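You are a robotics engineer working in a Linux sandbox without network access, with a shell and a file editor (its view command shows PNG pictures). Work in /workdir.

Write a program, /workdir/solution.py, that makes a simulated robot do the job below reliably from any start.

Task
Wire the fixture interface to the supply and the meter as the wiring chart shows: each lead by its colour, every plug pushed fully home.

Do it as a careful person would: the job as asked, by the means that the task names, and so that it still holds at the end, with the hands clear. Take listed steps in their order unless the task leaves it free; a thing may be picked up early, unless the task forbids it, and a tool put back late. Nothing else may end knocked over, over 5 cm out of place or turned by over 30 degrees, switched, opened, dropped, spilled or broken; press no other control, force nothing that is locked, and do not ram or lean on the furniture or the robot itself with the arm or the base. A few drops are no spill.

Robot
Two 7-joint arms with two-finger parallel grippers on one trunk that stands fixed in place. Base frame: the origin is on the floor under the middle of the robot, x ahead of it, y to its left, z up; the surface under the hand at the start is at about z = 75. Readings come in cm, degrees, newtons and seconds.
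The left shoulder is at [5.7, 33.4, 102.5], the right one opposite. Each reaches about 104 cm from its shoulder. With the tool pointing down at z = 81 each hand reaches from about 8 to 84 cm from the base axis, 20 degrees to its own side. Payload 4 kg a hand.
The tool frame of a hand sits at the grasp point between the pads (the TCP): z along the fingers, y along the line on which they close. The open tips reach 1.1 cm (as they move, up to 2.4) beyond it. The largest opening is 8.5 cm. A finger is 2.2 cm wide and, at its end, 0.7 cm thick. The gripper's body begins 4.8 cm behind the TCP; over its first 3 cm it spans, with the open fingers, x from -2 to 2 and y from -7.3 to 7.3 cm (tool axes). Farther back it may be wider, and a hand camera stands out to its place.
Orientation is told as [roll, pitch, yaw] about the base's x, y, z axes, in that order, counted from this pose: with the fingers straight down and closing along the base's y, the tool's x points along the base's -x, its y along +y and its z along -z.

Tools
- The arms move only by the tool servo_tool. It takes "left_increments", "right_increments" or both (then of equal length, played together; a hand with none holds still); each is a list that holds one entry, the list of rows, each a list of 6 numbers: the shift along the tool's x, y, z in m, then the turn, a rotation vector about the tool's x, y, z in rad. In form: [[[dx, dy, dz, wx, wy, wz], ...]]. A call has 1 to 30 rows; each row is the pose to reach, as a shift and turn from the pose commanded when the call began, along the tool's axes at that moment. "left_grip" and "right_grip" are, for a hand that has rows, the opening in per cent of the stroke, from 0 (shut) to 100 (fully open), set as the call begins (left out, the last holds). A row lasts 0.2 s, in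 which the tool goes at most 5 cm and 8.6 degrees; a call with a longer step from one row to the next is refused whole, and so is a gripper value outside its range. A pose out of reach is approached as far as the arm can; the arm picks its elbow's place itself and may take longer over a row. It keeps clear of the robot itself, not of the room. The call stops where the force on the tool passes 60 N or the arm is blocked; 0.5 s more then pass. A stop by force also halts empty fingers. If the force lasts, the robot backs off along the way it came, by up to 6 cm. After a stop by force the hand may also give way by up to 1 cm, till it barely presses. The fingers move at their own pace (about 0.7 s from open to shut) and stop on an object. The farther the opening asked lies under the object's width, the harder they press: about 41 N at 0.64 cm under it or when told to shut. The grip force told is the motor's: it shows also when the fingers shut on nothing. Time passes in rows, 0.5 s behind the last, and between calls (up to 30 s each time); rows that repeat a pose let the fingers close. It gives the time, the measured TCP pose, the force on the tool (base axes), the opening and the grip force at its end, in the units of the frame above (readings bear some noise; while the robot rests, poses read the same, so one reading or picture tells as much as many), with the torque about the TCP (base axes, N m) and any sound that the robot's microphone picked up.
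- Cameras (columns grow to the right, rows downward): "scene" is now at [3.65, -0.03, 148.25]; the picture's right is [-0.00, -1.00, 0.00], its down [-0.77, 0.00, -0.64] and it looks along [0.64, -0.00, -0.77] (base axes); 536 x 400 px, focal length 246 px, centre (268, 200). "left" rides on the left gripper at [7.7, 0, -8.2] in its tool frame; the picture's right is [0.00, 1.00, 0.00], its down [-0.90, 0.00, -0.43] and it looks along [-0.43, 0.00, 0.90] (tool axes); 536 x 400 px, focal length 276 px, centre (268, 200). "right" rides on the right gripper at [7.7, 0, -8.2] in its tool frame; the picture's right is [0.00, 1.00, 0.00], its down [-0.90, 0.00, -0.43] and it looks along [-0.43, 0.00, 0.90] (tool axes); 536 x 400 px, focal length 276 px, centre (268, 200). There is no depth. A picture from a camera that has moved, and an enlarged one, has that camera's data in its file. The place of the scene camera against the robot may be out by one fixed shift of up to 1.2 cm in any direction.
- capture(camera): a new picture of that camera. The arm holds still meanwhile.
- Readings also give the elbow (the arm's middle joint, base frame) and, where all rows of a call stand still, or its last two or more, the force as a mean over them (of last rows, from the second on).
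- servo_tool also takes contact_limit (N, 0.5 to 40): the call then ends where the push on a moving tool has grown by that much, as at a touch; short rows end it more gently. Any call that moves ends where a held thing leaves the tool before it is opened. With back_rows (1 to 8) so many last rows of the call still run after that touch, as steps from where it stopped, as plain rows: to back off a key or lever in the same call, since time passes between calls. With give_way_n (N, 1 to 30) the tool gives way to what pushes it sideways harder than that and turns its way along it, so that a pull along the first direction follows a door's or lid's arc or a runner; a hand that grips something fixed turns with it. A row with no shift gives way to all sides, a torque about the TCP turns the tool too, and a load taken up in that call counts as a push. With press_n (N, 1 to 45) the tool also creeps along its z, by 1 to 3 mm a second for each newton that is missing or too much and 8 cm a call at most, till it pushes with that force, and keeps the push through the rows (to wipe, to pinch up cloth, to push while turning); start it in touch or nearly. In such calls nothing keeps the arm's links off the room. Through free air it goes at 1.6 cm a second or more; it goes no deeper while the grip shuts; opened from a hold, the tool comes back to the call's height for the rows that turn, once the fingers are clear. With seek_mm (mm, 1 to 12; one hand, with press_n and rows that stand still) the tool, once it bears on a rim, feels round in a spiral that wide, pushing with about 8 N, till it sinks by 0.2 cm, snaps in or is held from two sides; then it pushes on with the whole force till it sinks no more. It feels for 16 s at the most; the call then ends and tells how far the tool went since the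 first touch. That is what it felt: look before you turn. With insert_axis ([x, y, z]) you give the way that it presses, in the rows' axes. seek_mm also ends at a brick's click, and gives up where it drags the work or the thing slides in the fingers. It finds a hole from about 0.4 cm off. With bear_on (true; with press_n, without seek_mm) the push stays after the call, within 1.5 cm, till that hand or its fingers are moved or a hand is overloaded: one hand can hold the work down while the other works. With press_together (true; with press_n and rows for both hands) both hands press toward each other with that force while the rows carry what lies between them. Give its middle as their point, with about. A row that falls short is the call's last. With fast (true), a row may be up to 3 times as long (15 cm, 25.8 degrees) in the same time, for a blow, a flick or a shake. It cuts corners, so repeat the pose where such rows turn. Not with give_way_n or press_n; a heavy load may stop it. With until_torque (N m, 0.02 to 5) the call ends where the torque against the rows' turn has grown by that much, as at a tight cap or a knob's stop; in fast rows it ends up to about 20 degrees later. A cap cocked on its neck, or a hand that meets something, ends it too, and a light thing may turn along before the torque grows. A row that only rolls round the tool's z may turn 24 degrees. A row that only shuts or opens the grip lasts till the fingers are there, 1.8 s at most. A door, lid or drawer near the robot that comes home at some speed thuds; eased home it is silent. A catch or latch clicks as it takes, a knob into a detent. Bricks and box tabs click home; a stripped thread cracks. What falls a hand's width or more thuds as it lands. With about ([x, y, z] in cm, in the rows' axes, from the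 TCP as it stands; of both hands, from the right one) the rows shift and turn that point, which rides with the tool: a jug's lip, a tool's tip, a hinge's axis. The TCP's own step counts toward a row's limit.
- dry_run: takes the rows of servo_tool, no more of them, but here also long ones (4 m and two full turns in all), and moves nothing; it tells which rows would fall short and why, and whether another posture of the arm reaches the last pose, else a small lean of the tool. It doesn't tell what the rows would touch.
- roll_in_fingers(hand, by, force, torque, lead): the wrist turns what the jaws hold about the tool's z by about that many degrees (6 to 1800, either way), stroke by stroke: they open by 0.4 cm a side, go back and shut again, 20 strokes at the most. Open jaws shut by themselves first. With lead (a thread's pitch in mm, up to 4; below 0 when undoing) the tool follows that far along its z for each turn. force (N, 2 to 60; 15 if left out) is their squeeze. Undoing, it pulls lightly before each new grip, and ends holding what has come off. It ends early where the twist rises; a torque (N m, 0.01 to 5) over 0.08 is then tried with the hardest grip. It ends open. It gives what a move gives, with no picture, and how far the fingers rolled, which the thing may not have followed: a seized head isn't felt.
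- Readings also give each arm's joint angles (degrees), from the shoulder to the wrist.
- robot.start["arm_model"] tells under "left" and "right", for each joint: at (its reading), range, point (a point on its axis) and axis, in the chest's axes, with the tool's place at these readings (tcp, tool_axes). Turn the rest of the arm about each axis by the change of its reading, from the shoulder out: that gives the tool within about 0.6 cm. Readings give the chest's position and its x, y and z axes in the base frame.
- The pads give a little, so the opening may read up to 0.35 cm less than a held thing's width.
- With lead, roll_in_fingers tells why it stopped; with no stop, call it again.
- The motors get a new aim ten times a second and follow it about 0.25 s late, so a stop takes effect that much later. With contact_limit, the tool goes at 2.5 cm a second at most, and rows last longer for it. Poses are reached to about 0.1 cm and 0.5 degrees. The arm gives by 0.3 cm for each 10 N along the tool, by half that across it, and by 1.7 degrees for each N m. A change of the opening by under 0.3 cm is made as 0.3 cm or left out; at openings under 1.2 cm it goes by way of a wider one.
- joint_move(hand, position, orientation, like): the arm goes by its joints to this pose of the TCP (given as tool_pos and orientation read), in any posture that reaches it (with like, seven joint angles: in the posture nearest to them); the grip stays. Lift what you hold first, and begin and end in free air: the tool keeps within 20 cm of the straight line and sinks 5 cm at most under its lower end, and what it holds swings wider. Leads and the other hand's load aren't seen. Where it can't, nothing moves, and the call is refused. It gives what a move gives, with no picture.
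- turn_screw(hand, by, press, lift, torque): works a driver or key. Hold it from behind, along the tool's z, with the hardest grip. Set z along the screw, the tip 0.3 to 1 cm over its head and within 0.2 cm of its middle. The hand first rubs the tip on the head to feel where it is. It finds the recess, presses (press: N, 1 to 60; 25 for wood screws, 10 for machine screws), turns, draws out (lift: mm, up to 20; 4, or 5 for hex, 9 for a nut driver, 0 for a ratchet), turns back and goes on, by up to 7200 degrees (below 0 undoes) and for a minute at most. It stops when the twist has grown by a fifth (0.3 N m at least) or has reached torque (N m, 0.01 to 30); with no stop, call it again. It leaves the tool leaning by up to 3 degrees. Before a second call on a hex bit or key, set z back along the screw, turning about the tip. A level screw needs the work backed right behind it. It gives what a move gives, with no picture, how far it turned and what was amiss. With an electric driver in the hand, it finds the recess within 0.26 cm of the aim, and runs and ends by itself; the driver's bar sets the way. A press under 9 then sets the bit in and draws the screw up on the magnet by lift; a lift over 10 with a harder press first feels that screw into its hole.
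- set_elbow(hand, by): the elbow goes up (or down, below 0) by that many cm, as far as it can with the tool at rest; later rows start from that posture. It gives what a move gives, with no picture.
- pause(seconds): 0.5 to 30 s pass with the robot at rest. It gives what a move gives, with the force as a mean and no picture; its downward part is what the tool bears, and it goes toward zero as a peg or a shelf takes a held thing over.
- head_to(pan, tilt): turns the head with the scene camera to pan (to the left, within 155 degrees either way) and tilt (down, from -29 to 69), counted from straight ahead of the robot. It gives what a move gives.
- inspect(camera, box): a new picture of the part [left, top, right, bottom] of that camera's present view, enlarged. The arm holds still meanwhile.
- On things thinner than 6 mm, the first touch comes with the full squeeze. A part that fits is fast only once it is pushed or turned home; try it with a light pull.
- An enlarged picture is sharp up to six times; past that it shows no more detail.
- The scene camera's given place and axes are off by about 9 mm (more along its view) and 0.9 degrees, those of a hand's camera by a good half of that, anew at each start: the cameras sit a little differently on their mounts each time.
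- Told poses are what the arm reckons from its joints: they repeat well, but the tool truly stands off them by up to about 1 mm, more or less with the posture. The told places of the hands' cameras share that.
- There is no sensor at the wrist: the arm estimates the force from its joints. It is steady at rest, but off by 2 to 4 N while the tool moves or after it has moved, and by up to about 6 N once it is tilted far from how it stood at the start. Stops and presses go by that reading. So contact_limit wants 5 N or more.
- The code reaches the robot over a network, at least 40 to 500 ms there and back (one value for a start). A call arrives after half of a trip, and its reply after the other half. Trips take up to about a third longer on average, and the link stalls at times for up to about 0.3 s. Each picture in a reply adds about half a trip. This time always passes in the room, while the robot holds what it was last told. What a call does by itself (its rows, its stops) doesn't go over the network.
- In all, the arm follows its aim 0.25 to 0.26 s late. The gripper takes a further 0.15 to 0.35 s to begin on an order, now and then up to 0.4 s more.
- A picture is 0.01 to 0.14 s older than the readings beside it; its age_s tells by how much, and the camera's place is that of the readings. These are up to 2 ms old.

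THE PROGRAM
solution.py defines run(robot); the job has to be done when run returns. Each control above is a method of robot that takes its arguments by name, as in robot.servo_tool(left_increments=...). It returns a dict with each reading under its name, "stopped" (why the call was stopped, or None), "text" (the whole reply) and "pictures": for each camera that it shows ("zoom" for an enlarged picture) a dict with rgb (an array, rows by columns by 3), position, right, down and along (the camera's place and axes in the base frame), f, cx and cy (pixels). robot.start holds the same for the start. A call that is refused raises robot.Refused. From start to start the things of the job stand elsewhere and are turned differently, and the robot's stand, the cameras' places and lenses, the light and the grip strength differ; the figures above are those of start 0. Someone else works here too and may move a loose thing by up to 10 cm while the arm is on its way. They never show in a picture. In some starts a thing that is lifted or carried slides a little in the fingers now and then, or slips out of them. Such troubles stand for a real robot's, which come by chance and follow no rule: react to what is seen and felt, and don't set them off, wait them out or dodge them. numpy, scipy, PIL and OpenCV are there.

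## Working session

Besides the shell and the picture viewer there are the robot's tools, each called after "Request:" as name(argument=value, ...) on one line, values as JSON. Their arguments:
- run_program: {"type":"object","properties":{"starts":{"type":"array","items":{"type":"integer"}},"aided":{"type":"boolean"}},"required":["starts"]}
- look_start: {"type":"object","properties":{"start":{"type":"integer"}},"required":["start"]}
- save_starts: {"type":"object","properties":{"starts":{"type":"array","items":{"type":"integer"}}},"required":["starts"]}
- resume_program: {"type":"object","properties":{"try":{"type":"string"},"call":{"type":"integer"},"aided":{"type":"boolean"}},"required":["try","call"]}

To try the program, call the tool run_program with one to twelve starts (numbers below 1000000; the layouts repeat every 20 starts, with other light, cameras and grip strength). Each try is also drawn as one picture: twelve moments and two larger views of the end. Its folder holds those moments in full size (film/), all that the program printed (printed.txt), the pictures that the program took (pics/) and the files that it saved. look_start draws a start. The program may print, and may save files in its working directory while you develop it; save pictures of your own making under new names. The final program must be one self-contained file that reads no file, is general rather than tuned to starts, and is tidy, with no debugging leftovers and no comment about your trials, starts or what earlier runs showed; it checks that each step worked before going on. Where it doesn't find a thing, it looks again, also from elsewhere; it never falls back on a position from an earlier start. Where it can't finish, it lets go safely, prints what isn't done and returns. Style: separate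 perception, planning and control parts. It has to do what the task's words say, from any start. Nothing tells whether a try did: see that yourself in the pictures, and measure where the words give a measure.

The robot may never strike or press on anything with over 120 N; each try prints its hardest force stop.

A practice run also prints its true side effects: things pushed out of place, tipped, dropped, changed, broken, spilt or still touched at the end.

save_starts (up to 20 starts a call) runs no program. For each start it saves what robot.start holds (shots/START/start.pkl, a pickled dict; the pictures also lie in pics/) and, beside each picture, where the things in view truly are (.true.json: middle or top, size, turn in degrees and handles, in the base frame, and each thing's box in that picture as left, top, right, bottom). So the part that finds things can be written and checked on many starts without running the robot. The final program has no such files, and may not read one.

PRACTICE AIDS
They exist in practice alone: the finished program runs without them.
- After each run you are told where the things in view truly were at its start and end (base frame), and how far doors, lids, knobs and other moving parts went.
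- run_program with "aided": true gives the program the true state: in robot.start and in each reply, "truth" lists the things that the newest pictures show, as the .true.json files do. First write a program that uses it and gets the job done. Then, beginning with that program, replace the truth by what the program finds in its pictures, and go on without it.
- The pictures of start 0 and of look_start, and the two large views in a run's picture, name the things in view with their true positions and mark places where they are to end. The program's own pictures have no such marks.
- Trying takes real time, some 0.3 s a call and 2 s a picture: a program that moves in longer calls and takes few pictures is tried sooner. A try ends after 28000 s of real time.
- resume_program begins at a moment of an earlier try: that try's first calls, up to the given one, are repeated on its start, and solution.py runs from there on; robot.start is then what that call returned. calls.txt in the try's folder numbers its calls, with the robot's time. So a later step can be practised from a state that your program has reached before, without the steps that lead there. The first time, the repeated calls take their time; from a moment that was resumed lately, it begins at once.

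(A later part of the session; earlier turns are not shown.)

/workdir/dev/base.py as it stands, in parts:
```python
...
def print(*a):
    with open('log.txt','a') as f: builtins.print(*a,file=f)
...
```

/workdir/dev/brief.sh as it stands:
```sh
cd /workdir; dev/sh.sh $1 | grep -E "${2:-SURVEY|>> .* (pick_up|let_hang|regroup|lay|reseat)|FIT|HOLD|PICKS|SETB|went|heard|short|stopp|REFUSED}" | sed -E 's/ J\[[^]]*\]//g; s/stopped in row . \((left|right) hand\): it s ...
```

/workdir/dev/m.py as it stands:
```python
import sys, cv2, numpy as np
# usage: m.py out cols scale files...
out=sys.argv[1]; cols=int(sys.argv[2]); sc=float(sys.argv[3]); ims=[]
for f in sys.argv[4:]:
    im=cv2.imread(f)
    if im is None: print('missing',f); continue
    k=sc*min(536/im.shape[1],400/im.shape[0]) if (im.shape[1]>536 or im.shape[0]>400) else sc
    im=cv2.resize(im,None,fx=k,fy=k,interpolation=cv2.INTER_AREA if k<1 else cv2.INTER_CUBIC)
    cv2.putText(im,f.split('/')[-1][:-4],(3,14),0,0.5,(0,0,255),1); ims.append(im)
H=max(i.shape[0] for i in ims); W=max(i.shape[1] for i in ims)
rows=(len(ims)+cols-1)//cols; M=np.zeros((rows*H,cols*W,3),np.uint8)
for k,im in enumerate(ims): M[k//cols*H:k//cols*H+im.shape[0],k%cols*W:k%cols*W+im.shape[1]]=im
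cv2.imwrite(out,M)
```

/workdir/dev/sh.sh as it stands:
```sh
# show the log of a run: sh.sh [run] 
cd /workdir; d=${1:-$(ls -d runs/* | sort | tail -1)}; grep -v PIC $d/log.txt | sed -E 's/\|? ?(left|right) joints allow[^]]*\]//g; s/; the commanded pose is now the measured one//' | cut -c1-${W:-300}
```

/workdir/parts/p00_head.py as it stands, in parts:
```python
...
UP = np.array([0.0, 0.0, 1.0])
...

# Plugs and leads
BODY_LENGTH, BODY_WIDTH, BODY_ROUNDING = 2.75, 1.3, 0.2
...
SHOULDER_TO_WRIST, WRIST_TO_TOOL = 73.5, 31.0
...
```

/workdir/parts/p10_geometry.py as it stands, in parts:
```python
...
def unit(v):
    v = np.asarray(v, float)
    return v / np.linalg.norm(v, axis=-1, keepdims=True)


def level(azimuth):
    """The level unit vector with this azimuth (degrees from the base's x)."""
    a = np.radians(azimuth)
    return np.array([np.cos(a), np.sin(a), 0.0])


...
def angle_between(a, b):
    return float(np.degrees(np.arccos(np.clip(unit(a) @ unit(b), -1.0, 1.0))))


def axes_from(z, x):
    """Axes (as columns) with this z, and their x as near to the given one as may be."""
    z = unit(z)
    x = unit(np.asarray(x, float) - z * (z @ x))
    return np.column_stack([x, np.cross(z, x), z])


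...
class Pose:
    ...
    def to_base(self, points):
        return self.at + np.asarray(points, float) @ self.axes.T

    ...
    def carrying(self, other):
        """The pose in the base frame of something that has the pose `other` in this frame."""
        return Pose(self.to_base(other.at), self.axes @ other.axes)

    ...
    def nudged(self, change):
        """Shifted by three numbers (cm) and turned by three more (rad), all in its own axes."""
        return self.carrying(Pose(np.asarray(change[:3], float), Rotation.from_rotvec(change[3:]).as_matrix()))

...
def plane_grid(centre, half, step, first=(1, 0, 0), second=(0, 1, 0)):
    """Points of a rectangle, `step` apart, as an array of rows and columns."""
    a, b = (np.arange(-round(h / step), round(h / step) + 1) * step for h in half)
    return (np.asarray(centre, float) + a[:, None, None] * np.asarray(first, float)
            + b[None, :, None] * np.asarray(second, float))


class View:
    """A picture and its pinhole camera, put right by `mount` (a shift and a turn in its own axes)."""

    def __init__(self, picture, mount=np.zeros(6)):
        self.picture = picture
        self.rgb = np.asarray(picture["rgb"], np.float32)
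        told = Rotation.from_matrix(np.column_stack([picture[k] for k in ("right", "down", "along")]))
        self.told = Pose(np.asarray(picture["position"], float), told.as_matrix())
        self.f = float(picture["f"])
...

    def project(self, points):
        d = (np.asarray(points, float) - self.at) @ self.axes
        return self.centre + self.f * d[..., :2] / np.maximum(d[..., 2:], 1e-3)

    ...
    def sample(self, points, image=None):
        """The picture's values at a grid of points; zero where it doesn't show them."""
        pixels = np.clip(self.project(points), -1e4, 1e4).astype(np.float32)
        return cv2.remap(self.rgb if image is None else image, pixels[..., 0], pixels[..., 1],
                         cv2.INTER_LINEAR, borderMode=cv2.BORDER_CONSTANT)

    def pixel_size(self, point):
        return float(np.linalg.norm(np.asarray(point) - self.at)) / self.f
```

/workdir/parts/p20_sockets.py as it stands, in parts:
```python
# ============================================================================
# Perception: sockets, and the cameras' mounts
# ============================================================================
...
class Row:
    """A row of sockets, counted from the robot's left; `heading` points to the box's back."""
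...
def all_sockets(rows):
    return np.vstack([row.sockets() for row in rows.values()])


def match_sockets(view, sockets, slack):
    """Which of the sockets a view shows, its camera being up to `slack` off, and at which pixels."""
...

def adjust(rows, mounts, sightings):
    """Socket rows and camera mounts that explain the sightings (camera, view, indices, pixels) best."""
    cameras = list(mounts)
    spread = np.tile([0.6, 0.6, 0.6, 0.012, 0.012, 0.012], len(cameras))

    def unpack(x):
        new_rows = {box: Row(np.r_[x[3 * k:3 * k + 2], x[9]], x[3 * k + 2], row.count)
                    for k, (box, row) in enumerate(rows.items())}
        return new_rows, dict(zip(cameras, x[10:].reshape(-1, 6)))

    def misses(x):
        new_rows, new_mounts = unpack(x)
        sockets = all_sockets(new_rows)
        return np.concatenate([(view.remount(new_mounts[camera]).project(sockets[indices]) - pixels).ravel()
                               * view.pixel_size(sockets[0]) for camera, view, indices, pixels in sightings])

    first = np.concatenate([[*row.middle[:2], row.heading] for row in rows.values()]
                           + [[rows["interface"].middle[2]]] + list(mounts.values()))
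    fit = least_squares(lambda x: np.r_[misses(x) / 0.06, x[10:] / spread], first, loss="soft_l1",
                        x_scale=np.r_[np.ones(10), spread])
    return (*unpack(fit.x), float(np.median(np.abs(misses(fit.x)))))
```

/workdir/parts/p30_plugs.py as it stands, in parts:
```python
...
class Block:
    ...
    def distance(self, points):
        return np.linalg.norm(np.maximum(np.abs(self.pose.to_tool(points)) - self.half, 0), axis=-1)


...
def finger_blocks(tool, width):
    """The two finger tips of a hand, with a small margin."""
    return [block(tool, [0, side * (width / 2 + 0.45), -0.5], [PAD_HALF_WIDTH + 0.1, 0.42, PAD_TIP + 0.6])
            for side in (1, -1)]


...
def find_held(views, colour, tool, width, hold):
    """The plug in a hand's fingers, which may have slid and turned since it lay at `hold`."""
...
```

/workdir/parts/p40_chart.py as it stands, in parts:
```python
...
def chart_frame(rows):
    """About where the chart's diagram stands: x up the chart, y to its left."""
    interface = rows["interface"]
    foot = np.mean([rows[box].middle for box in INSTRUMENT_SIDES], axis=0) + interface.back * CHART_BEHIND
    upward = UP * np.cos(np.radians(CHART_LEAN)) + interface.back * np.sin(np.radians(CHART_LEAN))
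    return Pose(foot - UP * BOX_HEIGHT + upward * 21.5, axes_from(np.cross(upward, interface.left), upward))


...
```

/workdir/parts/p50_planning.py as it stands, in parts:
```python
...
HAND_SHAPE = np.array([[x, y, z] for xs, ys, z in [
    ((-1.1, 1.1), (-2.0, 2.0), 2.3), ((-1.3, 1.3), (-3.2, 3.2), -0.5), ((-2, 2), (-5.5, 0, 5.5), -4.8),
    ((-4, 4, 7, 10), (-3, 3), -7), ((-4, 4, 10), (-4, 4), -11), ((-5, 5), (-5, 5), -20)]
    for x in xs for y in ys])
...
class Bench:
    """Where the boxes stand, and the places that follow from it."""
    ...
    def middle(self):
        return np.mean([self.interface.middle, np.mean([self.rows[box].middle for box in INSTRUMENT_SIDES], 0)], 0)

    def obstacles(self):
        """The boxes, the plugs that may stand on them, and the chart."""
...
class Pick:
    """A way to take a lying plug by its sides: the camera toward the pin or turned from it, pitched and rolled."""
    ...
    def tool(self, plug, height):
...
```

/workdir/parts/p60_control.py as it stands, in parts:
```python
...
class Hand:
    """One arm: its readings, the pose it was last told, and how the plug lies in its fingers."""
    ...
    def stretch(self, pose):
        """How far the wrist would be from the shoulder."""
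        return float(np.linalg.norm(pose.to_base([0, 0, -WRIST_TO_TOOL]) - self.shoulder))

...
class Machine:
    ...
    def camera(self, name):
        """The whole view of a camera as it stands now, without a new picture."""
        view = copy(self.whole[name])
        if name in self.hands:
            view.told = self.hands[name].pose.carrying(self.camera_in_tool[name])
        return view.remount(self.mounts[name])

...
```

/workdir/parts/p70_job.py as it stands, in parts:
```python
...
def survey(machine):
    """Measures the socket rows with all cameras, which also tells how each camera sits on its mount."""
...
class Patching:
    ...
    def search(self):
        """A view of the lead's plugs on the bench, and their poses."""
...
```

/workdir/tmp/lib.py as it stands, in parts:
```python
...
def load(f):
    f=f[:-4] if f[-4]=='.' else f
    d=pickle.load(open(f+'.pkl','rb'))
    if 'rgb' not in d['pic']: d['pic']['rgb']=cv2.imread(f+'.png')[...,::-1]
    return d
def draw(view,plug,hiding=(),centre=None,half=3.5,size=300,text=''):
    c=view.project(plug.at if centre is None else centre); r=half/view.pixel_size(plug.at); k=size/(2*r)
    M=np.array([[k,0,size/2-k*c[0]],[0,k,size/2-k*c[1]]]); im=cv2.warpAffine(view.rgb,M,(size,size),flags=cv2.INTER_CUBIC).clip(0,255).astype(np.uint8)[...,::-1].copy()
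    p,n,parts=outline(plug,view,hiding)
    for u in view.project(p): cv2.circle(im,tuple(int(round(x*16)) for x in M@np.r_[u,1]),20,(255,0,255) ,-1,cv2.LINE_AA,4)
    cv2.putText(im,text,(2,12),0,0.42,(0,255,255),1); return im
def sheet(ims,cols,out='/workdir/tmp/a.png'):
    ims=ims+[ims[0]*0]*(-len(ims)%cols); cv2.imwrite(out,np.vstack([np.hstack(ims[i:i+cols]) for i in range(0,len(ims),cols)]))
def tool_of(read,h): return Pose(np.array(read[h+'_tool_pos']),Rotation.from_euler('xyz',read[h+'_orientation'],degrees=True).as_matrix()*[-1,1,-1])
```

```bash
cd /workdir && dev/brief.sh runs/020_start4 'HOLD.*left.*right|HOLD.*right.*left|SETB|went|PICKS|DRY' | sed -E 's/ ready True//g; s/array//g; s/ F\[[^]]*\]//' | cut -c1-200 | head -48 | tail -40; dev/sh.sh runs/020_start4 | grep -B7 -m1 "SETBACK catch" | cut -c1-200
```

```text
85 servo t 125.9 r77 P24 R [48.44,10.93,82.86] [0.1,-41.2,-0.4] w1.32 | went: [-0.02, 0.01, -0.96] | heard: snap | sank
86 servo t 129.8 r81 P24 L [61.5,4.87,82.74] [-0.2,-40.5,-90.1] w1.29 | went: [0.02, 0.13, -1.03] | heard: snap | sank
95 DRY {'stopped': None, 'every row is in reach': ''} every row is in reach
SETBACK catch the hanging plug isn't where it was seen
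 HOLD right [-0.04 0.05 2.06] slant 37.4 w 1.68 left [-0.42 0.02 2.35] slant 38.3 w 1.29
 HOLD right [-0.03 -0.02 2.07] slant 36.9 w 1.68 left [-0.4 -0.02 2.37] slant 38.5 w 1.29
137 servo t 219.2 r139 P24 R [47.89,0.75,82.64] [0.5,-40.9,-0.3] w1.32 | went: [-0.29, -0.02, -1.11] | heard: snap | sank
138 servo t 223.1 r143 P24 L [61.52,8.26,82.74] [-0.3,-40.9,-90.4] w1.29 | went: [0.03, 0.15, -1.05] | heard: snap | sank
147 DRY {'stopped': None, 'every row is in reach': ''} every row is in reach
 HOLD right [-0.03 -0.02 2.13] slant 38.3 w 1.32 left [-0.42 0.02 2.35] slant 38.2 w 1.29
 HOLD right [0.03 0. 1.95] slant 37.8 w 1.32 left [-0.41 -0.02 2.4 ] slant 38.4 w 1.29
182 servo t 297.3 r195 P24 R [48.23,14.33,82.76] [0.0,-38.8,0.3] w1.29 | went: [-0.1, 0.0, -1.27] | heard: snap | sank
183 servo t 301.2 r200 P24 L [61.51,11.65,82.76] [-0.4,-40.7,-90.1] w1.29 | went: [0.02, 0.15, -1.06] | heard: snap | sank
192 DRY {'stopped': None, 'every row is in reach': ''} every row is in reach
 HOLD right [-0.07 0.02 2.11] slant 37.4 w 1.32 left [-0.48 0.06 2.36] slant 37.9 w 1.32
 HOLD right [-0.03 0.01 2.02] slant 37.4 w 1.32 left [-0.52 -0.02 2.38] slant 38.3 w 1.32
226 servo t 373.1 r249 P24 R [48.2,7.51,82.77] [0.6,-38.5,-0.2] w1.32 | went: [-0.06, -0.03, -0.93] | heard: snap | sank
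227 servo t 377.0 r255 P24 L [61.52,15.1,82.72] [-0.1,-40.4,-90.7] w1.29 | went: [0.03, 0.11, -1.02] | heard: snap | sank
237 DRY {'stopped': None, 'every row is in reach': ''} every row is in reach
 HOLD left [-0.05 -0.01 2.07] slant 38.1 w 1.29 right [-0.4 0.01 2.38] slant 38.0 w 1.32
 HOLD left [ 0.02 -0.04 2.04] slant 37.5 w 1.29 right [-0.39 0.05 2.42] slant 38.6 w 1.32
272 servo t 455.8 r307 P24 L [48.18,-9.49,82.78] [-0.3,-38.8,0.6] w1.29 | went: [-0.15, 0.0, -1.31] | heard: snap | sank
273 servo t 459.5 r311 P24 R [59.13,-9.36,82.78] [0.0,-41.5,90.6] w1.29 | went: [0.02, -0.15, -1.03] | heard: snap | sank
282 DRY {'stopped': None, 'every row is in reach': ''} every row is in reach
 HOLD left [-0.09 -0.04 2.12] slant 37.6 w 1.32 right [-0.44 -0.05 2.45] slant 38.1 w 1.32
 HOLD left [-0.39 -0.04 2.36] slant 33.0 w 1.32 right [-0.45 0.03 2.49] slant 38.6 w 1.32
313 servo t 530.8 r360 P24 L [47.76,-2.67,82.92] [-0.1,-34.8,0.3] w1.32 | went: [-0.12, 0.01, -1.01] | heard: snap | sank
314 servo t 534.9 r365 P24 R [59.16,-12.79,82.82] [0.1,-40.9,91.2] w1.29 | went: [0.02, -0.13, -1.03] | heard: snap | sank
SETBACK pick_up its plugs can't be reached
SETBACK pick_up its plugs can't be reached
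SETBACK pick_up its plugs can't be reached
SETBACK pick_up its plugs can't be reached
SETBACK pick_up its plugs can't be reached
SETBACK pick_up its plugs can't be reached
SETBACK pick_up its plugs can't be reached
SETBACK pick_up its plugs can't be reached
SETBACK pick_up its plugs can't be reached
SETBACK pick_up its plugs can't be reached
SETBACK pick_up its plugs can't be reached
SETBACK pick_up its plugs can't be reached
   FIT find_hanging orange q0.99 [52.29 25.59 85.67] tilt 4.0 az -22 err [ 0.4   0.2  -0.32] tilt 6 cpu 0.1
110 pause t 176.3 r106 {'seconds': 0.5} 
   FIT find_hanging orange q0.99 [52.57 25.88 85.42] tilt 2.9 az -20 err [ 0.57  0.5  -0.57] tilt 6 cpu 0.1
112 servo t 178.5 r107  R [46.63,19.91,86.97] [-0.1,-40.1,44.9] F[0.3,-1.4,-1.0] w3.89 J[63,40,12,100,15,0,152]
   FIT fit_plug orange q0.46 [52.59 25.9  85.4 ] tilt 2.9 az -21 err [ 0.19  2.41 -0.69] tilt 4 cpu 0.0
   FIT fit_plug orange q0.46 [52.56 25.87 85.44] tilt 3.0 az -21 err [ 0.16  2.38 -0.65] tilt 4 cpu 0.0
   FIT fit_plug orange q0.45 [52.64 25.93 85.35] tilt 2.8 az -20 err [ 0.23  2.45 -0.74] tilt 4 cpu 0.0
SETBACK catch the hanging plug isn't where it was seen
```

```bash
cd /workdir && cat > tmp/t5.py <<'E'
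exec(open('/workdir/tmp/lib.py').read())
for n in range(20):
    s=pickle.load(open(f'shots/{n}/start.pkl','rb')); print(n,[int(j) for j in s['left_joint angles']],[int(j) for j in s['right_joint angles']],np.round(s['left_tool_pos']),np.round(s['right_tool_pos']),s['left_orientation'][2],s['right_orientation'][2],np.round(s['chest position'],1))
mounts,rr=pickle.load(open('runs/020_start4/survey.pk','rb')); b=Bench({k:Row(m,h,c) for k,m,h,c in rr}); h=Hand('right',-1)
plug=Pose(np.array([71.8,-21.5,75.65]),axes_from(level(87),UP))
for a in ((0,52,0),(0,30,0),(0,0,0),(180,30,0),(180,0,0)):
    t=Pick(*a).tool(plug,75); print(a,[o.distance(t.to_base(HAND_SHAPE)).min().round(1) for o in b.obstacles()],SHOULDER_TO_WRIST-h.stretch(t))
print(chart_frame(b.rows))
E
python tmp/t5.py; ls runs/020_start4/*white*png | head -3
```

```text
0 [-34, 24, -64, 79, 21, 89, 151] [12, 19, -24, 73, 8, 88, 143] [ 47.  28. 110.] [ 45. -11. 110.] 0.0 0.0 [  0.   -0.  102.5]
1 [29, 26, 57, 80, -21, 85, -152] [0, 33, -39, 73, 21, 79, 140] [ 51.  38. 106.] [ 53. -13. 101.] -0.1 0.0 [  0.   -0.  102.5]
2 [7, 18, -29, 77, 8, 85, 144] [-22, 12, -51, 86, 9, 85, 150] [ 44.  13. 109.] [ 41. -21. 110.] 0.0 0.0 [  0.   -0.  102.5]
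3 [4, 21, -35, 83, 12, 78, 140] [-14, 29, -48, 84, 22, 76, 144] [ 44.  12. 105.] [ 50. -21. 101.] 0.0 0.0 [  0.   -0.  102.5]
4 [-10, 26, -41, 79, 17, 80, 149] [-7, 30, -44, 74, 21, 82, 143] [ 50.  21. 104.] [ 52. -17. 104.] 0.0 0.0 [ -0.    0.  102.5]
5 [0, 12, -29, 82, 6, 86, 151] [-12, 16, -48, 82, 12, 86, 144] [ 42.  18. 111.] [ 43. -18. 110.] 0.0 -0.1 [ -0.   -0.  102.5]
6 [-36, 43, -76, 79, 41, 88, 144] [15, 21, -22, 76, 8, 83, 142] [ 53.  32. 102.] [ 45. -10. 107.] 0.0 0.1 [ -0.   -0.  102.5]
7 [11, 20, -26, 80, 9, 81, 142] [-43, 31, -82, 85, 31, 90, 143] [ 45.  11. 107.] [ 46. -29. 108.] -0.2 0.0 [ -0.    0.  102.5]
8 [-33, 26, -82, 85, 26, 90, 132] [-28, 31, -67, 80, 28, 86, 141] [ 41.  20. 110.] [ 49. -24. 106.] 0.0 0.0 [ -0.    0.  102.5]
9 [-39, 35, -70, 84, 33, 83, 148] [-6, 30, -44, 74, 21, 83, 143] [ 50.  32. 103.] [ 52. -17. 104.] 0.1 0.0 [  0.    0.  102.5]
10 [-12, 20, -33, 84, 11, 78, 158] [15, 20, -22, 74, 8, 86, 142] [ 48.  25. 105.] [ 45. -10. 109.] 0.1 0.1 [ -0.    0.  102.5]
11 [3, 15, -28, 80, 7, 86, 148] [-4, 17, -41, 80, 11, 86, 144] [ 43.  16. 110.] [ 43. -16. 110.] 0.0 0.0 [  0.   -0.  102.5]
12 [-19, 24, -47, 83, 18, 79, 151] [-32, 30, -70, 82, 28, 87, 143] [ 49.  24. 105.] [ 48. -26. 107.] 0.0 0.0 [  0.    0.  102.5]
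13 [12, 19, -23, 77, 7, 84, 144] [-35, 20, -73, 89, 19, 85, 140] [ 44.  12. 109.] [ 41. -22. 109.] 0.0 0.0 [ -0.   -0.  102.5]
14 [134, -44, 79, 89, 44, 98, 128] [-6, 30, -43, 76, 20, 81, 143] [ 46.  29. 107.] [ 52. -17. 104.] 0.0 0.0 [ -0.   -0.  102.5]
15 [-46, 39, -93, 87, 39, 94, 135] [2, 17, -32, 79, 9, 85, 145] [ 45.  30. 107.] [ 44. -15. 110.] 0.0 0.1 [  0.   -0.  102.5]
16 [-22, 21, -48, 80, 16, 84, 154] [11, 24, -29, 82, 12, 76, 138] [ 48.  26. 108.] [ 45.  -9. 103.] 0.0 0.0 [  0.    0.  102.5]
17 [12, 24, -28, 81, 11, 77, 138] [-33, 33, -70, 89, 31, 80, 140] [ 45.   9. 104.] [ 48. -26. 102.] 0.0 0.0 [ -0.    0.  102.5]
18 [-10, 14, -41, 85, 9, 83, 149] [10, 19, -27, 74, 8, 88, 143] [ 42.  19. 109.] [ 44. -12. 111.] 0.0 0.0 [  0.   -0.  102.5]
19 [-9, 22, -30, 88, 11, 72, 156] [-15, 31, -52, 81, 24, 79, 142] [ 49.  24. 101.] [ 50. -20. 102.] 0.1 0.0 [  0.   -0.  102.5]
(0, 52, 0) [np.float64(0.0), np.float64(14.0), np.float64(17.5), np.float64(20.6), np.float64(23.8), np.float64(2.7), np.float64(9.0)] 6.979476910464015
(0, 30, 0) [np.float64(0.0), np.float64(13.4), np.float64(16.6), np.float64(19.5), np.float64(20.4), np.float64(2.0), np.float64(7.5)] 8.069328609406966
(0, 0, 0) [np.float64(0.0), np.float64(12.9), np.float64(16.0), np.float64(12.3), np.float64(14.7), np.float64(1.8), np.float64(6.3)] 6.068105469295929
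(180, 30, 0) [np.float64(0.0), np.float64(12.9), np.float64(16.0), np.float64(12.6), np.float64(11.5), np.float64(1.1), np.float64(6.3)] 0.7350508567775194
(180, 0, 0) [np.float64(0.0), np.float64(12.9), np.float64(16.0), np.float64(18.0), np.float64(20.2), np.float64(1.8), np.float64(6.3)] 6.068105469295929
Pose(at=array([74.86, -2.17, 95.79]), axes=array([[ 0.26, -0.  , -0.97],
       [ 0.  ,  1.  , -0.  ],
       [ 0.97, -0.  ,  0.26]]))
runs/020_start4/322_white_search_scene.png
runs/020_start4/324_white_search_scene.png
runs/020_start4/326_white_search_scene.png
```

```bash
cd /workdir && python dev/m.py tmp/a.png 3 1 runs/020_start4/322_white_search_scene.png runs/020_start4/0[23]?__scene.png runs/020_start2/*black_search*.png runs/020_start3/*white_search*.png runs/020_start2/0[23]?__scene.png runs/020_start3/0[23]?__scene.png
```

```text
(no output)
```

View /workdir/tmp/a.png

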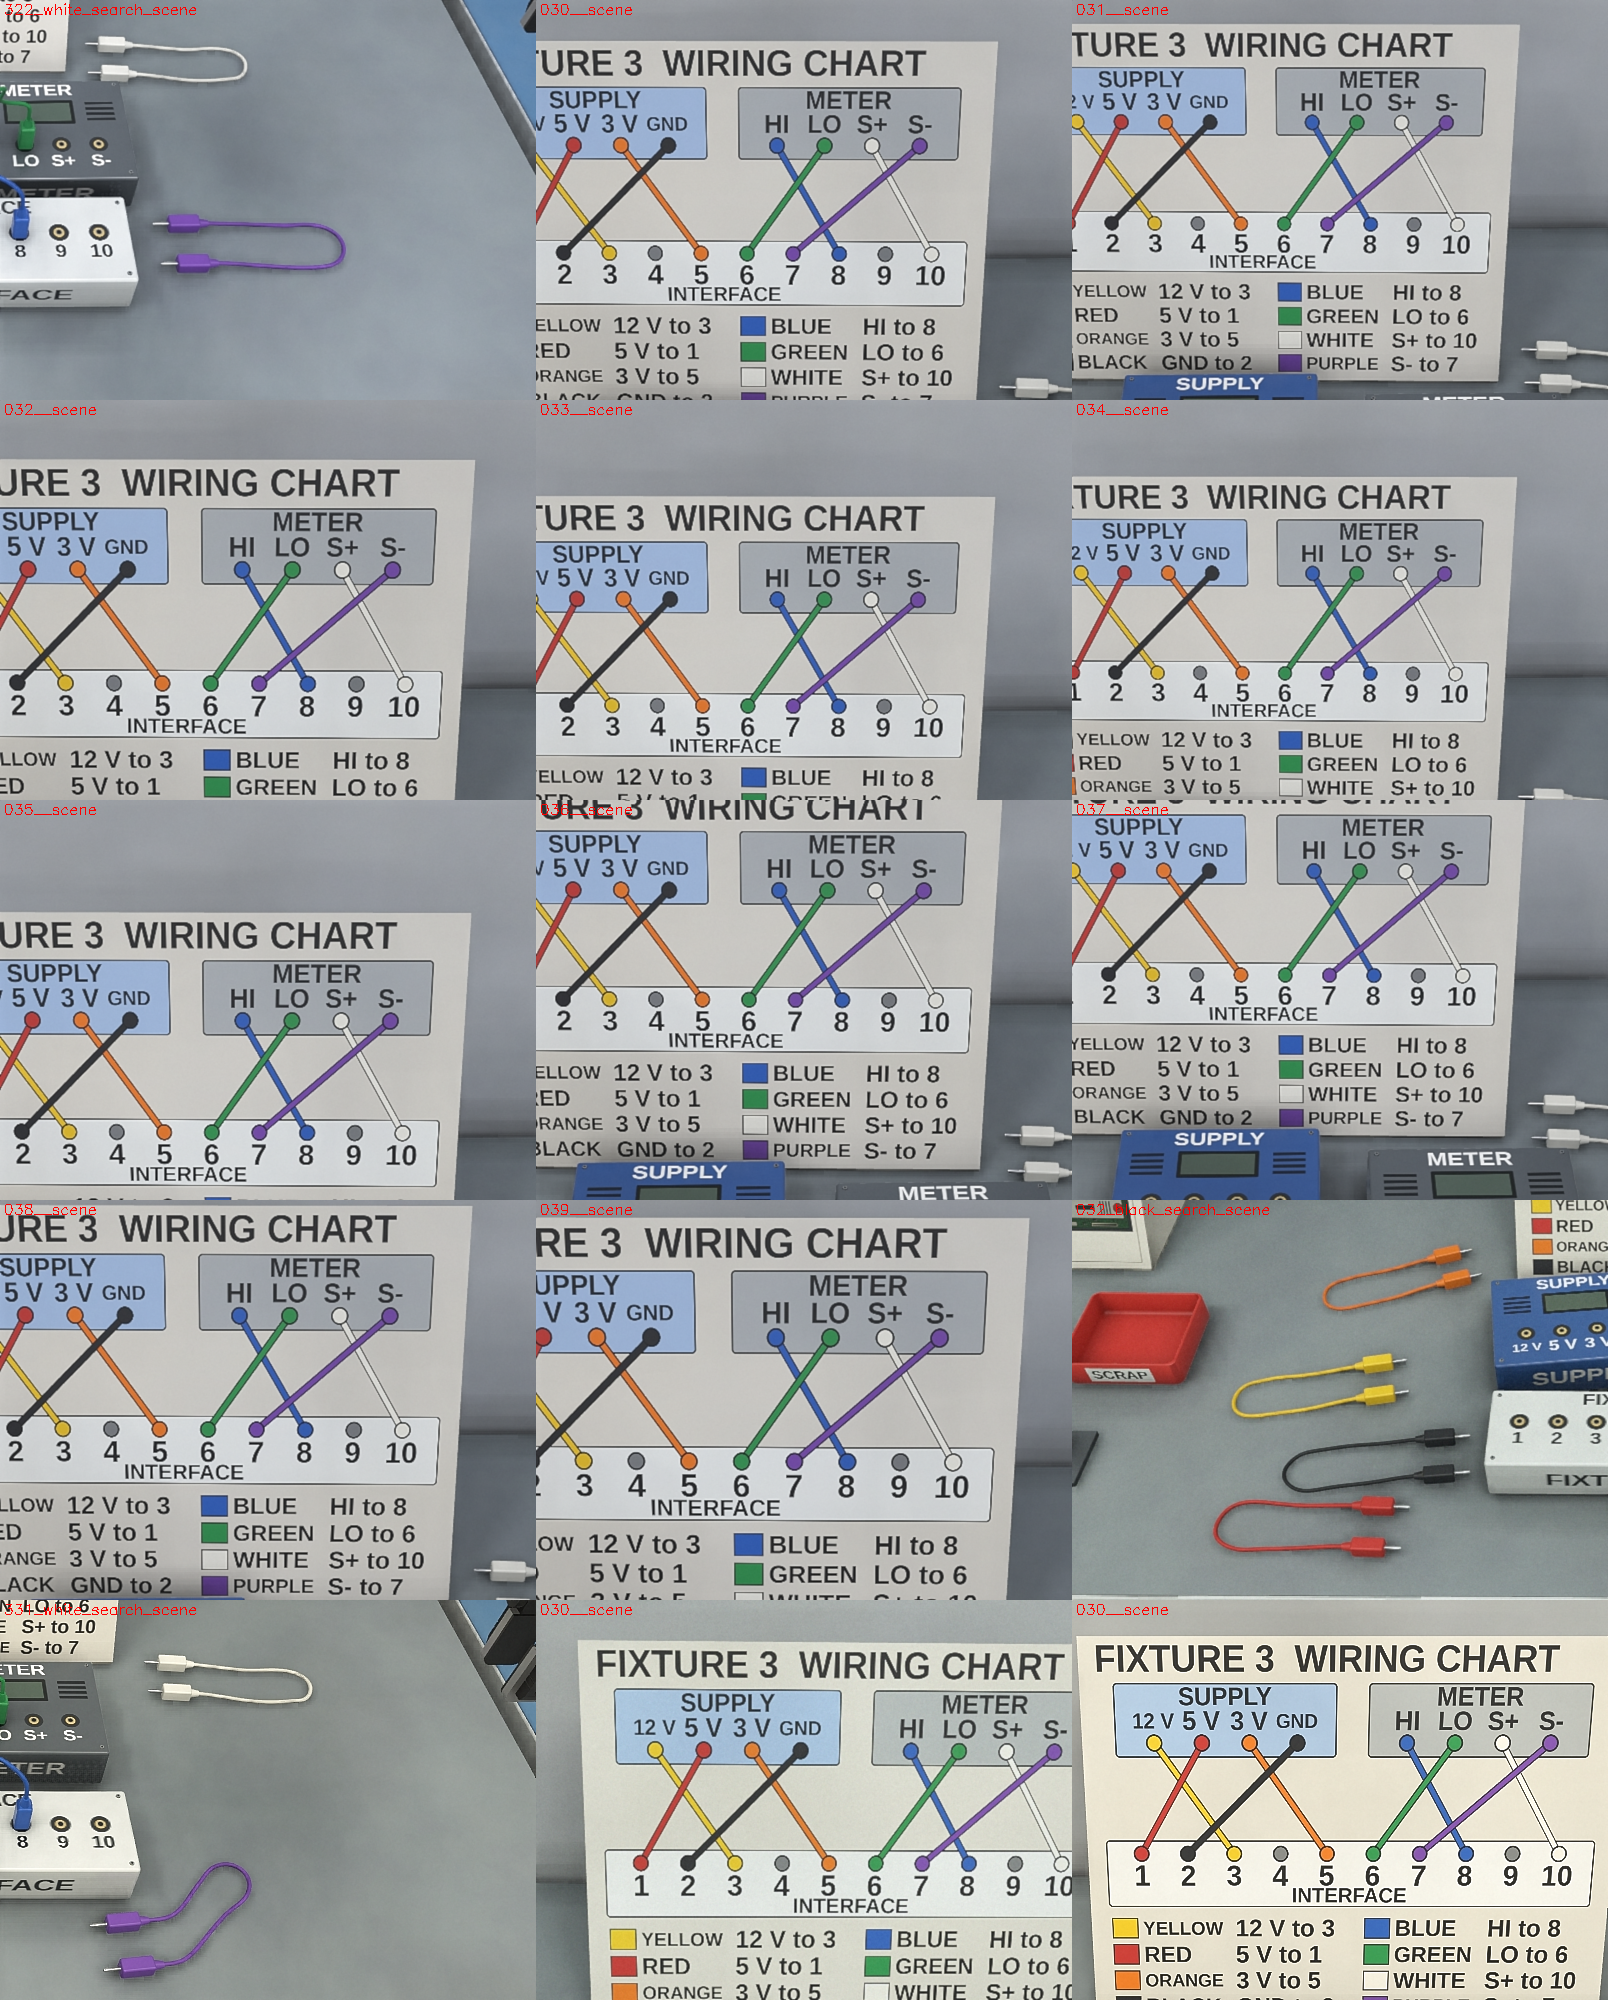

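```bash
cd /workdir && cp -r parts tmp/parts_v1 && python - <<'E'
def sub(p,old,new):
    s=open(p).read(); assert s.count(old)==1,(p,old,s.count(old)); open(p,'w').write(s.replace(old,new))
def between(p,a,b,new):
    s=open(p).read(); i=s.index(a); j=s.index(b,i) if b else len(s); open(p,'w').write(s[:i]+new+s[j:])
g='parts/p10_geometry.py'
between(g,'class View:','    def project(','''ORIGIN = Pose(np.zeros(3), np.eye(3))


class Linkage:
    """The joints of an arm."""

    def __init__(self, start, name):
        model = start["arm_model"][name]
        chest = Pose(np.array(start["chest position"], float), np.array(start["chest axes"], float).T)
        self.angles, self.points = np.array(model["at"], float), chest.to_base(model["point"])
        self.axes = unit(np.array(model["axis"], float) @ chest.axes.T)

    def twists(self, angles):
        """For each joint, the shift and turn (as for Pose.nudged at the origin) that a radian of it gives the hand."""
        link, twists = ORIGIN, []
        for point, axis, change in zip(self.points, self.axes, np.radians(angles - self.angles)):
            twists.append(np.r_[np.cross(link.to_base(point), link.axes @ axis), link.axes @ axis])
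            turn = Rotation.from_rotvec(axis * change).as_matrix()
            link = link.carrying(Pose(point - turn @ point, turn))
        return np.array(twists)


class View:
    """A picture and its pinhole camera.

    `faults` put the told camera right: a shift and a turn on its mount, then the zero errors of the seven joints
    that carry it, whose `twists` are those of the moment of the picture.
    """

    def __init__(self, picture, faults=np.zeros(13), twists=np.zeros((7, 6))):
        self.rgb = np.asarray(picture["rgb"], np.float32)
        told = Rotation.from_matrix(np.column_stack([picture[k] for k in ("right", "down", "along")]))
        self.told, self.twists = Pose(np.asarray(picture["position"], float), told.as_matrix()), twists
        self.f = float(picture["f"])
        self.centre = np.array([picture["cx"], picture["cy"]], float) - 0.5
        self.size = np.array(self.rgb.shape[1::-1])
        self.correct(faults)

    def correct(self, faults):
        pose = ORIGIN.nudged(faults[6:] @ self.twists).carrying(self.told).nudged(faults[:6])
        self.at, self.axes = pose.at, pose.axes
        return self

''')
s='parts/p20_sockets.py'
sub(s,"# Perception: sockets, and the cameras' mounts","# Perception: sockets, and the faults of cameras and arms")
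between(s,'def adjust(',None,'''def adjust(rows, faults, sightings):
    """Socket rows and faults that explain the sightings (camera, view, indices, pixels) best, and the usual miss."""
    cameras = list(faults)
    spread = np.tile(FAULT_SPREAD, len(cameras))

    def unpack(x):
        new_rows = {box: Row(np.r_[x[3 * k:3 * k + 2], x[9]], x[3 * k + 2], row.count)
                    for k, (box, row) in enumerate(rows.items())}
        return new_rows, dict(zip(cameras, x[10:].reshape(len(cameras), -1)))

    def misses(x):
        new_rows, new_faults = unpack(x)
        sockets = all_sockets(new_rows)
        return np.concatenate([(view.correct(new_faults[camera]).project(sockets[indices]) - pixels).ravel()
                               * view.pixel_size(sockets[0]) for camera, view, indices, pixels in sightings])

    def errors(x):
        """The misses, of which large ones count less, and how unlikely the faults are."""
        scaled = misses(x) / RING_NOISE
        return np.r_[scaled / (1 + scaled ** 2) ** 0.25, x[10:] / spread]

    first = np.concatenate([[*row.middle[:2], row.heading] for row in rows.values()]
                           + [[rows["interface"].middle[2]]] + list(faults.values()))
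    fit = least_squares(errors, first, x_scale=np.r_[np.ones(10), spread], ftol=1e-4)
    return (*unpack(fit.x), float(np.median(np.abs(misses(fit.x)))))


''')
sub('parts/p00_head.py','''# Plugs and leads''','''# How far a camera may sit off on its mount (cm, rad), and a joint off its zero (rad)
FAULT_SPREAD = np.r_[np.full(3, 0.6), np.full(3, 0.012), np.full(7, 0.0015)]
RING_NOISE = 0.025

# Plugs and leads''')
E
cat >> tmp/lib.py <<'E'
def start_of(run): return pickle.load(open(f"/workdir/shots/{int(run.split('start')[1].split('/')[0])%20}/start.pkl",'rb'))
def view_of(d,faults,links):
    c=d['camera']; return View(d['pic'],faults[c],*(() if c=='scene' else (links[c].twists(np.array(d['read'][c+'_joint angles'])),)))
def calib(run):
    st=start_of(run); links={h:Linkage(st,h) for h in('left','right')}
    mounts,rr=pickle.load(open(run+'/survey.pk','rb')); rows={k:Row(m,h,c) for k,m,h,c in rr}
    if len(mounts['left'])==13: return rows,mounts,links
    F={c:np.r_[m,np.zeros(7)] for c,m in mounts.items()}; sight=[]
    for f in sorted(glob.glob(run+'/0[0-2]*__*.pkl'))[1:]:
        d=load(f); v=view_of(d,F,links); i,p=match_sockets(v,all_sockets(rows),1.0)
        if len(i)>=8: sight.append((d['camera'],v,i,p))
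    t=time.time(); rows,F,miss=adjust(rows,F,sight); print(run,'adjust %.1fs miss %.3f'%(time.time()-t,miss),[(r.middle,round(float(r.heading),2)) for r in rows.values()])
    return rows,F,links
def true_tool(d,h,F,links): return ORIGIN.nudged(F[h][6:]@links[h].twists(np.array(d['read'][h+'_joint angles']))).carrying(tool_of(d['read'],h))
E
cat > tmp/t6.py <<'E'
exec(open('/workdir/tmp/lib.py').read())
cases=[]
for run in sys.argv[1:]:
    rows,F,links=calib(run); fs=sorted(glob.glob(run+'/*measure*.pkl'))
    for i in range(0,len(fs)-1,2):
        ds=[load(f) for f in fs[i:i+2]]; shown=ds[1]['camera']; col=os.path.basename(fs[i]).split('_')[1]
        tool=true_tool(ds[0],shown,F,links); hold=Pose(*ds[0]['extra']['holds'][shown])
        T=[t for t in ds[0]['truth'] or [] if t['name']==col+' patch plug']; t=min(T,key=lambda t:np.linalg.norm(t['centre']-tool.carrying(hold).at)) if T else None
        if t and np.linalg.norm(t['centre']-tool.carrying(hold).at)>2: t=None
        vs=[view_of(d,F,links) for d in ds]
        for v in vs: v.rgb=v.rgb.astype(np.uint8)
        cases.append((fs[i][5:-4],vs,col,tool,ds[0]['read'][shown+'_width'],hold,t))
pickle.dump(cases,open('tmp/held.pk','wb')); print(len(cases))
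E
python tmp/t6.py runs/019_start0 runs/020_start2 runs/020_start3 runs/020_start4
cat > tmp/t7.py <<'E'
exec(open('/workdir/tmp/lib.py').read())
cases=pickle.load(open('tmp/held.pk','rb')); E={}; ims=[]; t0=time.time()
for name,vs,col,tool,w,hold,t in cases:
    for v in vs: v.rgb=v.rgb.astype(np.float32)
    s=find_held(vs,col,tool,w,hold); key=(name.split('/')[0][4:],col if col in('black','white') else 'other')
    e=np.r_[(s.pose.to_base([0,0,.29])-t['centre']),angle_between(s.pose.axes[:,2],-UP)-t['tilt']] if t else np.full(4,np.nan)
    E.setdefault(key,[]).append(np.r_[e,s.quality])
    if len(sys.argv)>1 and __import__('re').search(sys.argv[1],name): ims.append(draw(vs[0],s.pose,finger_blocks(tool,w),size=260,half=3.2,text=name[4:22]+' %.2f'%s.quality))
import warnings; warnings.simplefilter('ignore')
for k,e in E.items(): e=np.array(e); print(k,len(e),'mean',np.nanmean(e,0),'sd',np.nanstd(e,0),'max',np.nanmax(np.abs(e[:,:4]),0),'qmin %.2f'%e[:,4].min())
print('%.2fs each'%((time.time()-t0)/len(cases)))
if ims: sheet(ims[:18],6)
E
python tmp/t7.py
```

```text
runs/019_start0 adjust 0.1s miss 0.004 [(array([59.46,  3.9 , 79.84]), -0.04), (array([71.46, 12.89, 79.84]), -0.05), (array([70.77, -6.75, 79.84]), 5.4)]
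runs/020_start2 adjust 0.2s miss 0.004 [(array([59.48, -5.96, 79.86]), 0.16), (array([70.98,  4.45, 79.86]), 7.2), (array([ 69.47, -14.89,  79.86]), -4.28)]
runs/020_start3 adjust 0.1s miss 0.005 [(array([54.5 , -6.06, 79.8 ]), -0.05), (array([65.27,  4.94, 79.8 ]), -0.39), (array([ 66.55, -15.29,  79.8 ]), -0.38)]
runs/020_start4 adjust 0.1s miss 0.003 [(array([49.49, -1.02, 79.82]), 0.03), (array([61.47,  7.98, 79.82]), 0.04), (array([ 59.08, -12.48,  79.82]), 0.27)]
91
('start0', 'black') 2 mean [-0.01 -0.1  -0.02  0.1   0.86] sd [0.01 0.01 0.01 0.18 0.03] max [0.02 0.11 0.04 0.28] qmin 0.83
('start0', 'other') 12 mean [-0.01 -0.1   0.   -0.03  0.94] sd [0.05 0.04 0.02 0.51 0.02] max [0.09 0.17 0.04 0.82] qmin 0.91
('start0', 'white') 2 mean [ nan  nan  nan  nan 0.58] sd [ nan  nan  nan  nan 0.01] max [nan nan nan nan] qmin 0.57
('start2', 'black') 24 mean [-0.    0.03  0.06 -0.99  0.81] sd [0.06 0.04 0.03 2.09 0.05] max [0.22 0.18 0.11 5.25] qmin 0.72
('start3', 'black') 2 mean [ 0.03 -0.09 -0.   -0.21  0.84] sd [0.04 0.07 0.07 0.17 0.01] max [0.07 0.16 0.07 0.38] qmin 0.83
('start3', 'other') 34 mean [ 0.02 -0.1   0.   -0.22  0.94] sd [0.05 0.03 0.05 0.26 0.02] max [0.09 0.14 0.08 0.47] qmin 0.88
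('start3', 'white') 3 mean [ nan  nan  nan  nan 0.59] sd [ nan  nan  nan  nan 0.07] max [nan nan nan nan] qmin 0.52
('start4', 'black') 2 mean [ 0.03 -0.04 -0.04  0.71  0.86] sd [0.05 0.02 0.02 0.22 0.02] max [0.08 0.05 0.06 0.93] qmin 0.84
('start4', 'other') 10 mean [-0.   -0.01 -0.01 -0.02  0.91] sd [0.02 0.04 0.02 0.4  0.03] max [0.03 0.08 0.04 0.55] qmin 0.87
0.10s each
```

```bash
cd /workdir && python - <<'E'
exec(open('/workdir/tmp/lib.py').read())
cases=pickle.load(open('tmp/held.pk','rb')); ims=[]; prof=[]
for name,vs,col,tool,w,hold,t in cases:
    for v in vs: v.rgb=v.rgb.astype(np.float32)
    if col=='white' or (col=='yellow' and 'start0' in name):
        s=find_held(vs,col,tool,w,hold)
        for v in vs: ims.append(draw(v,s.pose,finger_blocks(tool,w),size=300,half=3.2,text=name[4:22]+' %.2f'%s.quality))
    if col not in('white','black'):
        s=find_held(vs,col,tool,w,hold); v=vs[0]; p=s.pose; side=unit(np.cross(p.axes[:,2],p.at-v.at))
        prof.append(v.sample(plane_grid(p.to_base([0,0,2.1]),(1.1,0.5),0.01,p.axes[:,2],side)).mean(-1))
P=np.array(prof); g=np.abs(np.gradient(cv2.GaussianBlur(P.mean(0),(0,0),1),axis=1)); G=np.median(np.abs(np.gradient(P,axis=2)),0)
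for z in range(40,200,12): r=G[z]; print('z %.2f'%(1.0+z*.01),(np.argmax(r[:42])-50)*.01,(np.argmax(r[58:])+8)*.01,r.max().round(1))
sheet(ims[:12],6)
E
```

```text
z 1.40 -0.46 0.48 1.4
z 1.52 -0.44 0.48 2.5
z 1.64 -0.17 0.18 10.8
z 1.76 -0.17 0.17 12.8
z 1.88 -0.17 0.17 13.3
z 2.00 -0.17 0.17 12.8
z 2.12 -0.17 0.17 12.3
z 2.24 -0.18 0.17 11.8
z 2.36 -0.17 0.17 11.6
z 2.48 -0.17 0.17 12.7
z 2.60 -0.16 0.17 11.1
z 2.72 -0.11 0.12 10.0
z 2.84 -0.25 0.09 0.9
z 2.96 -0.1 0.22 0.8
```

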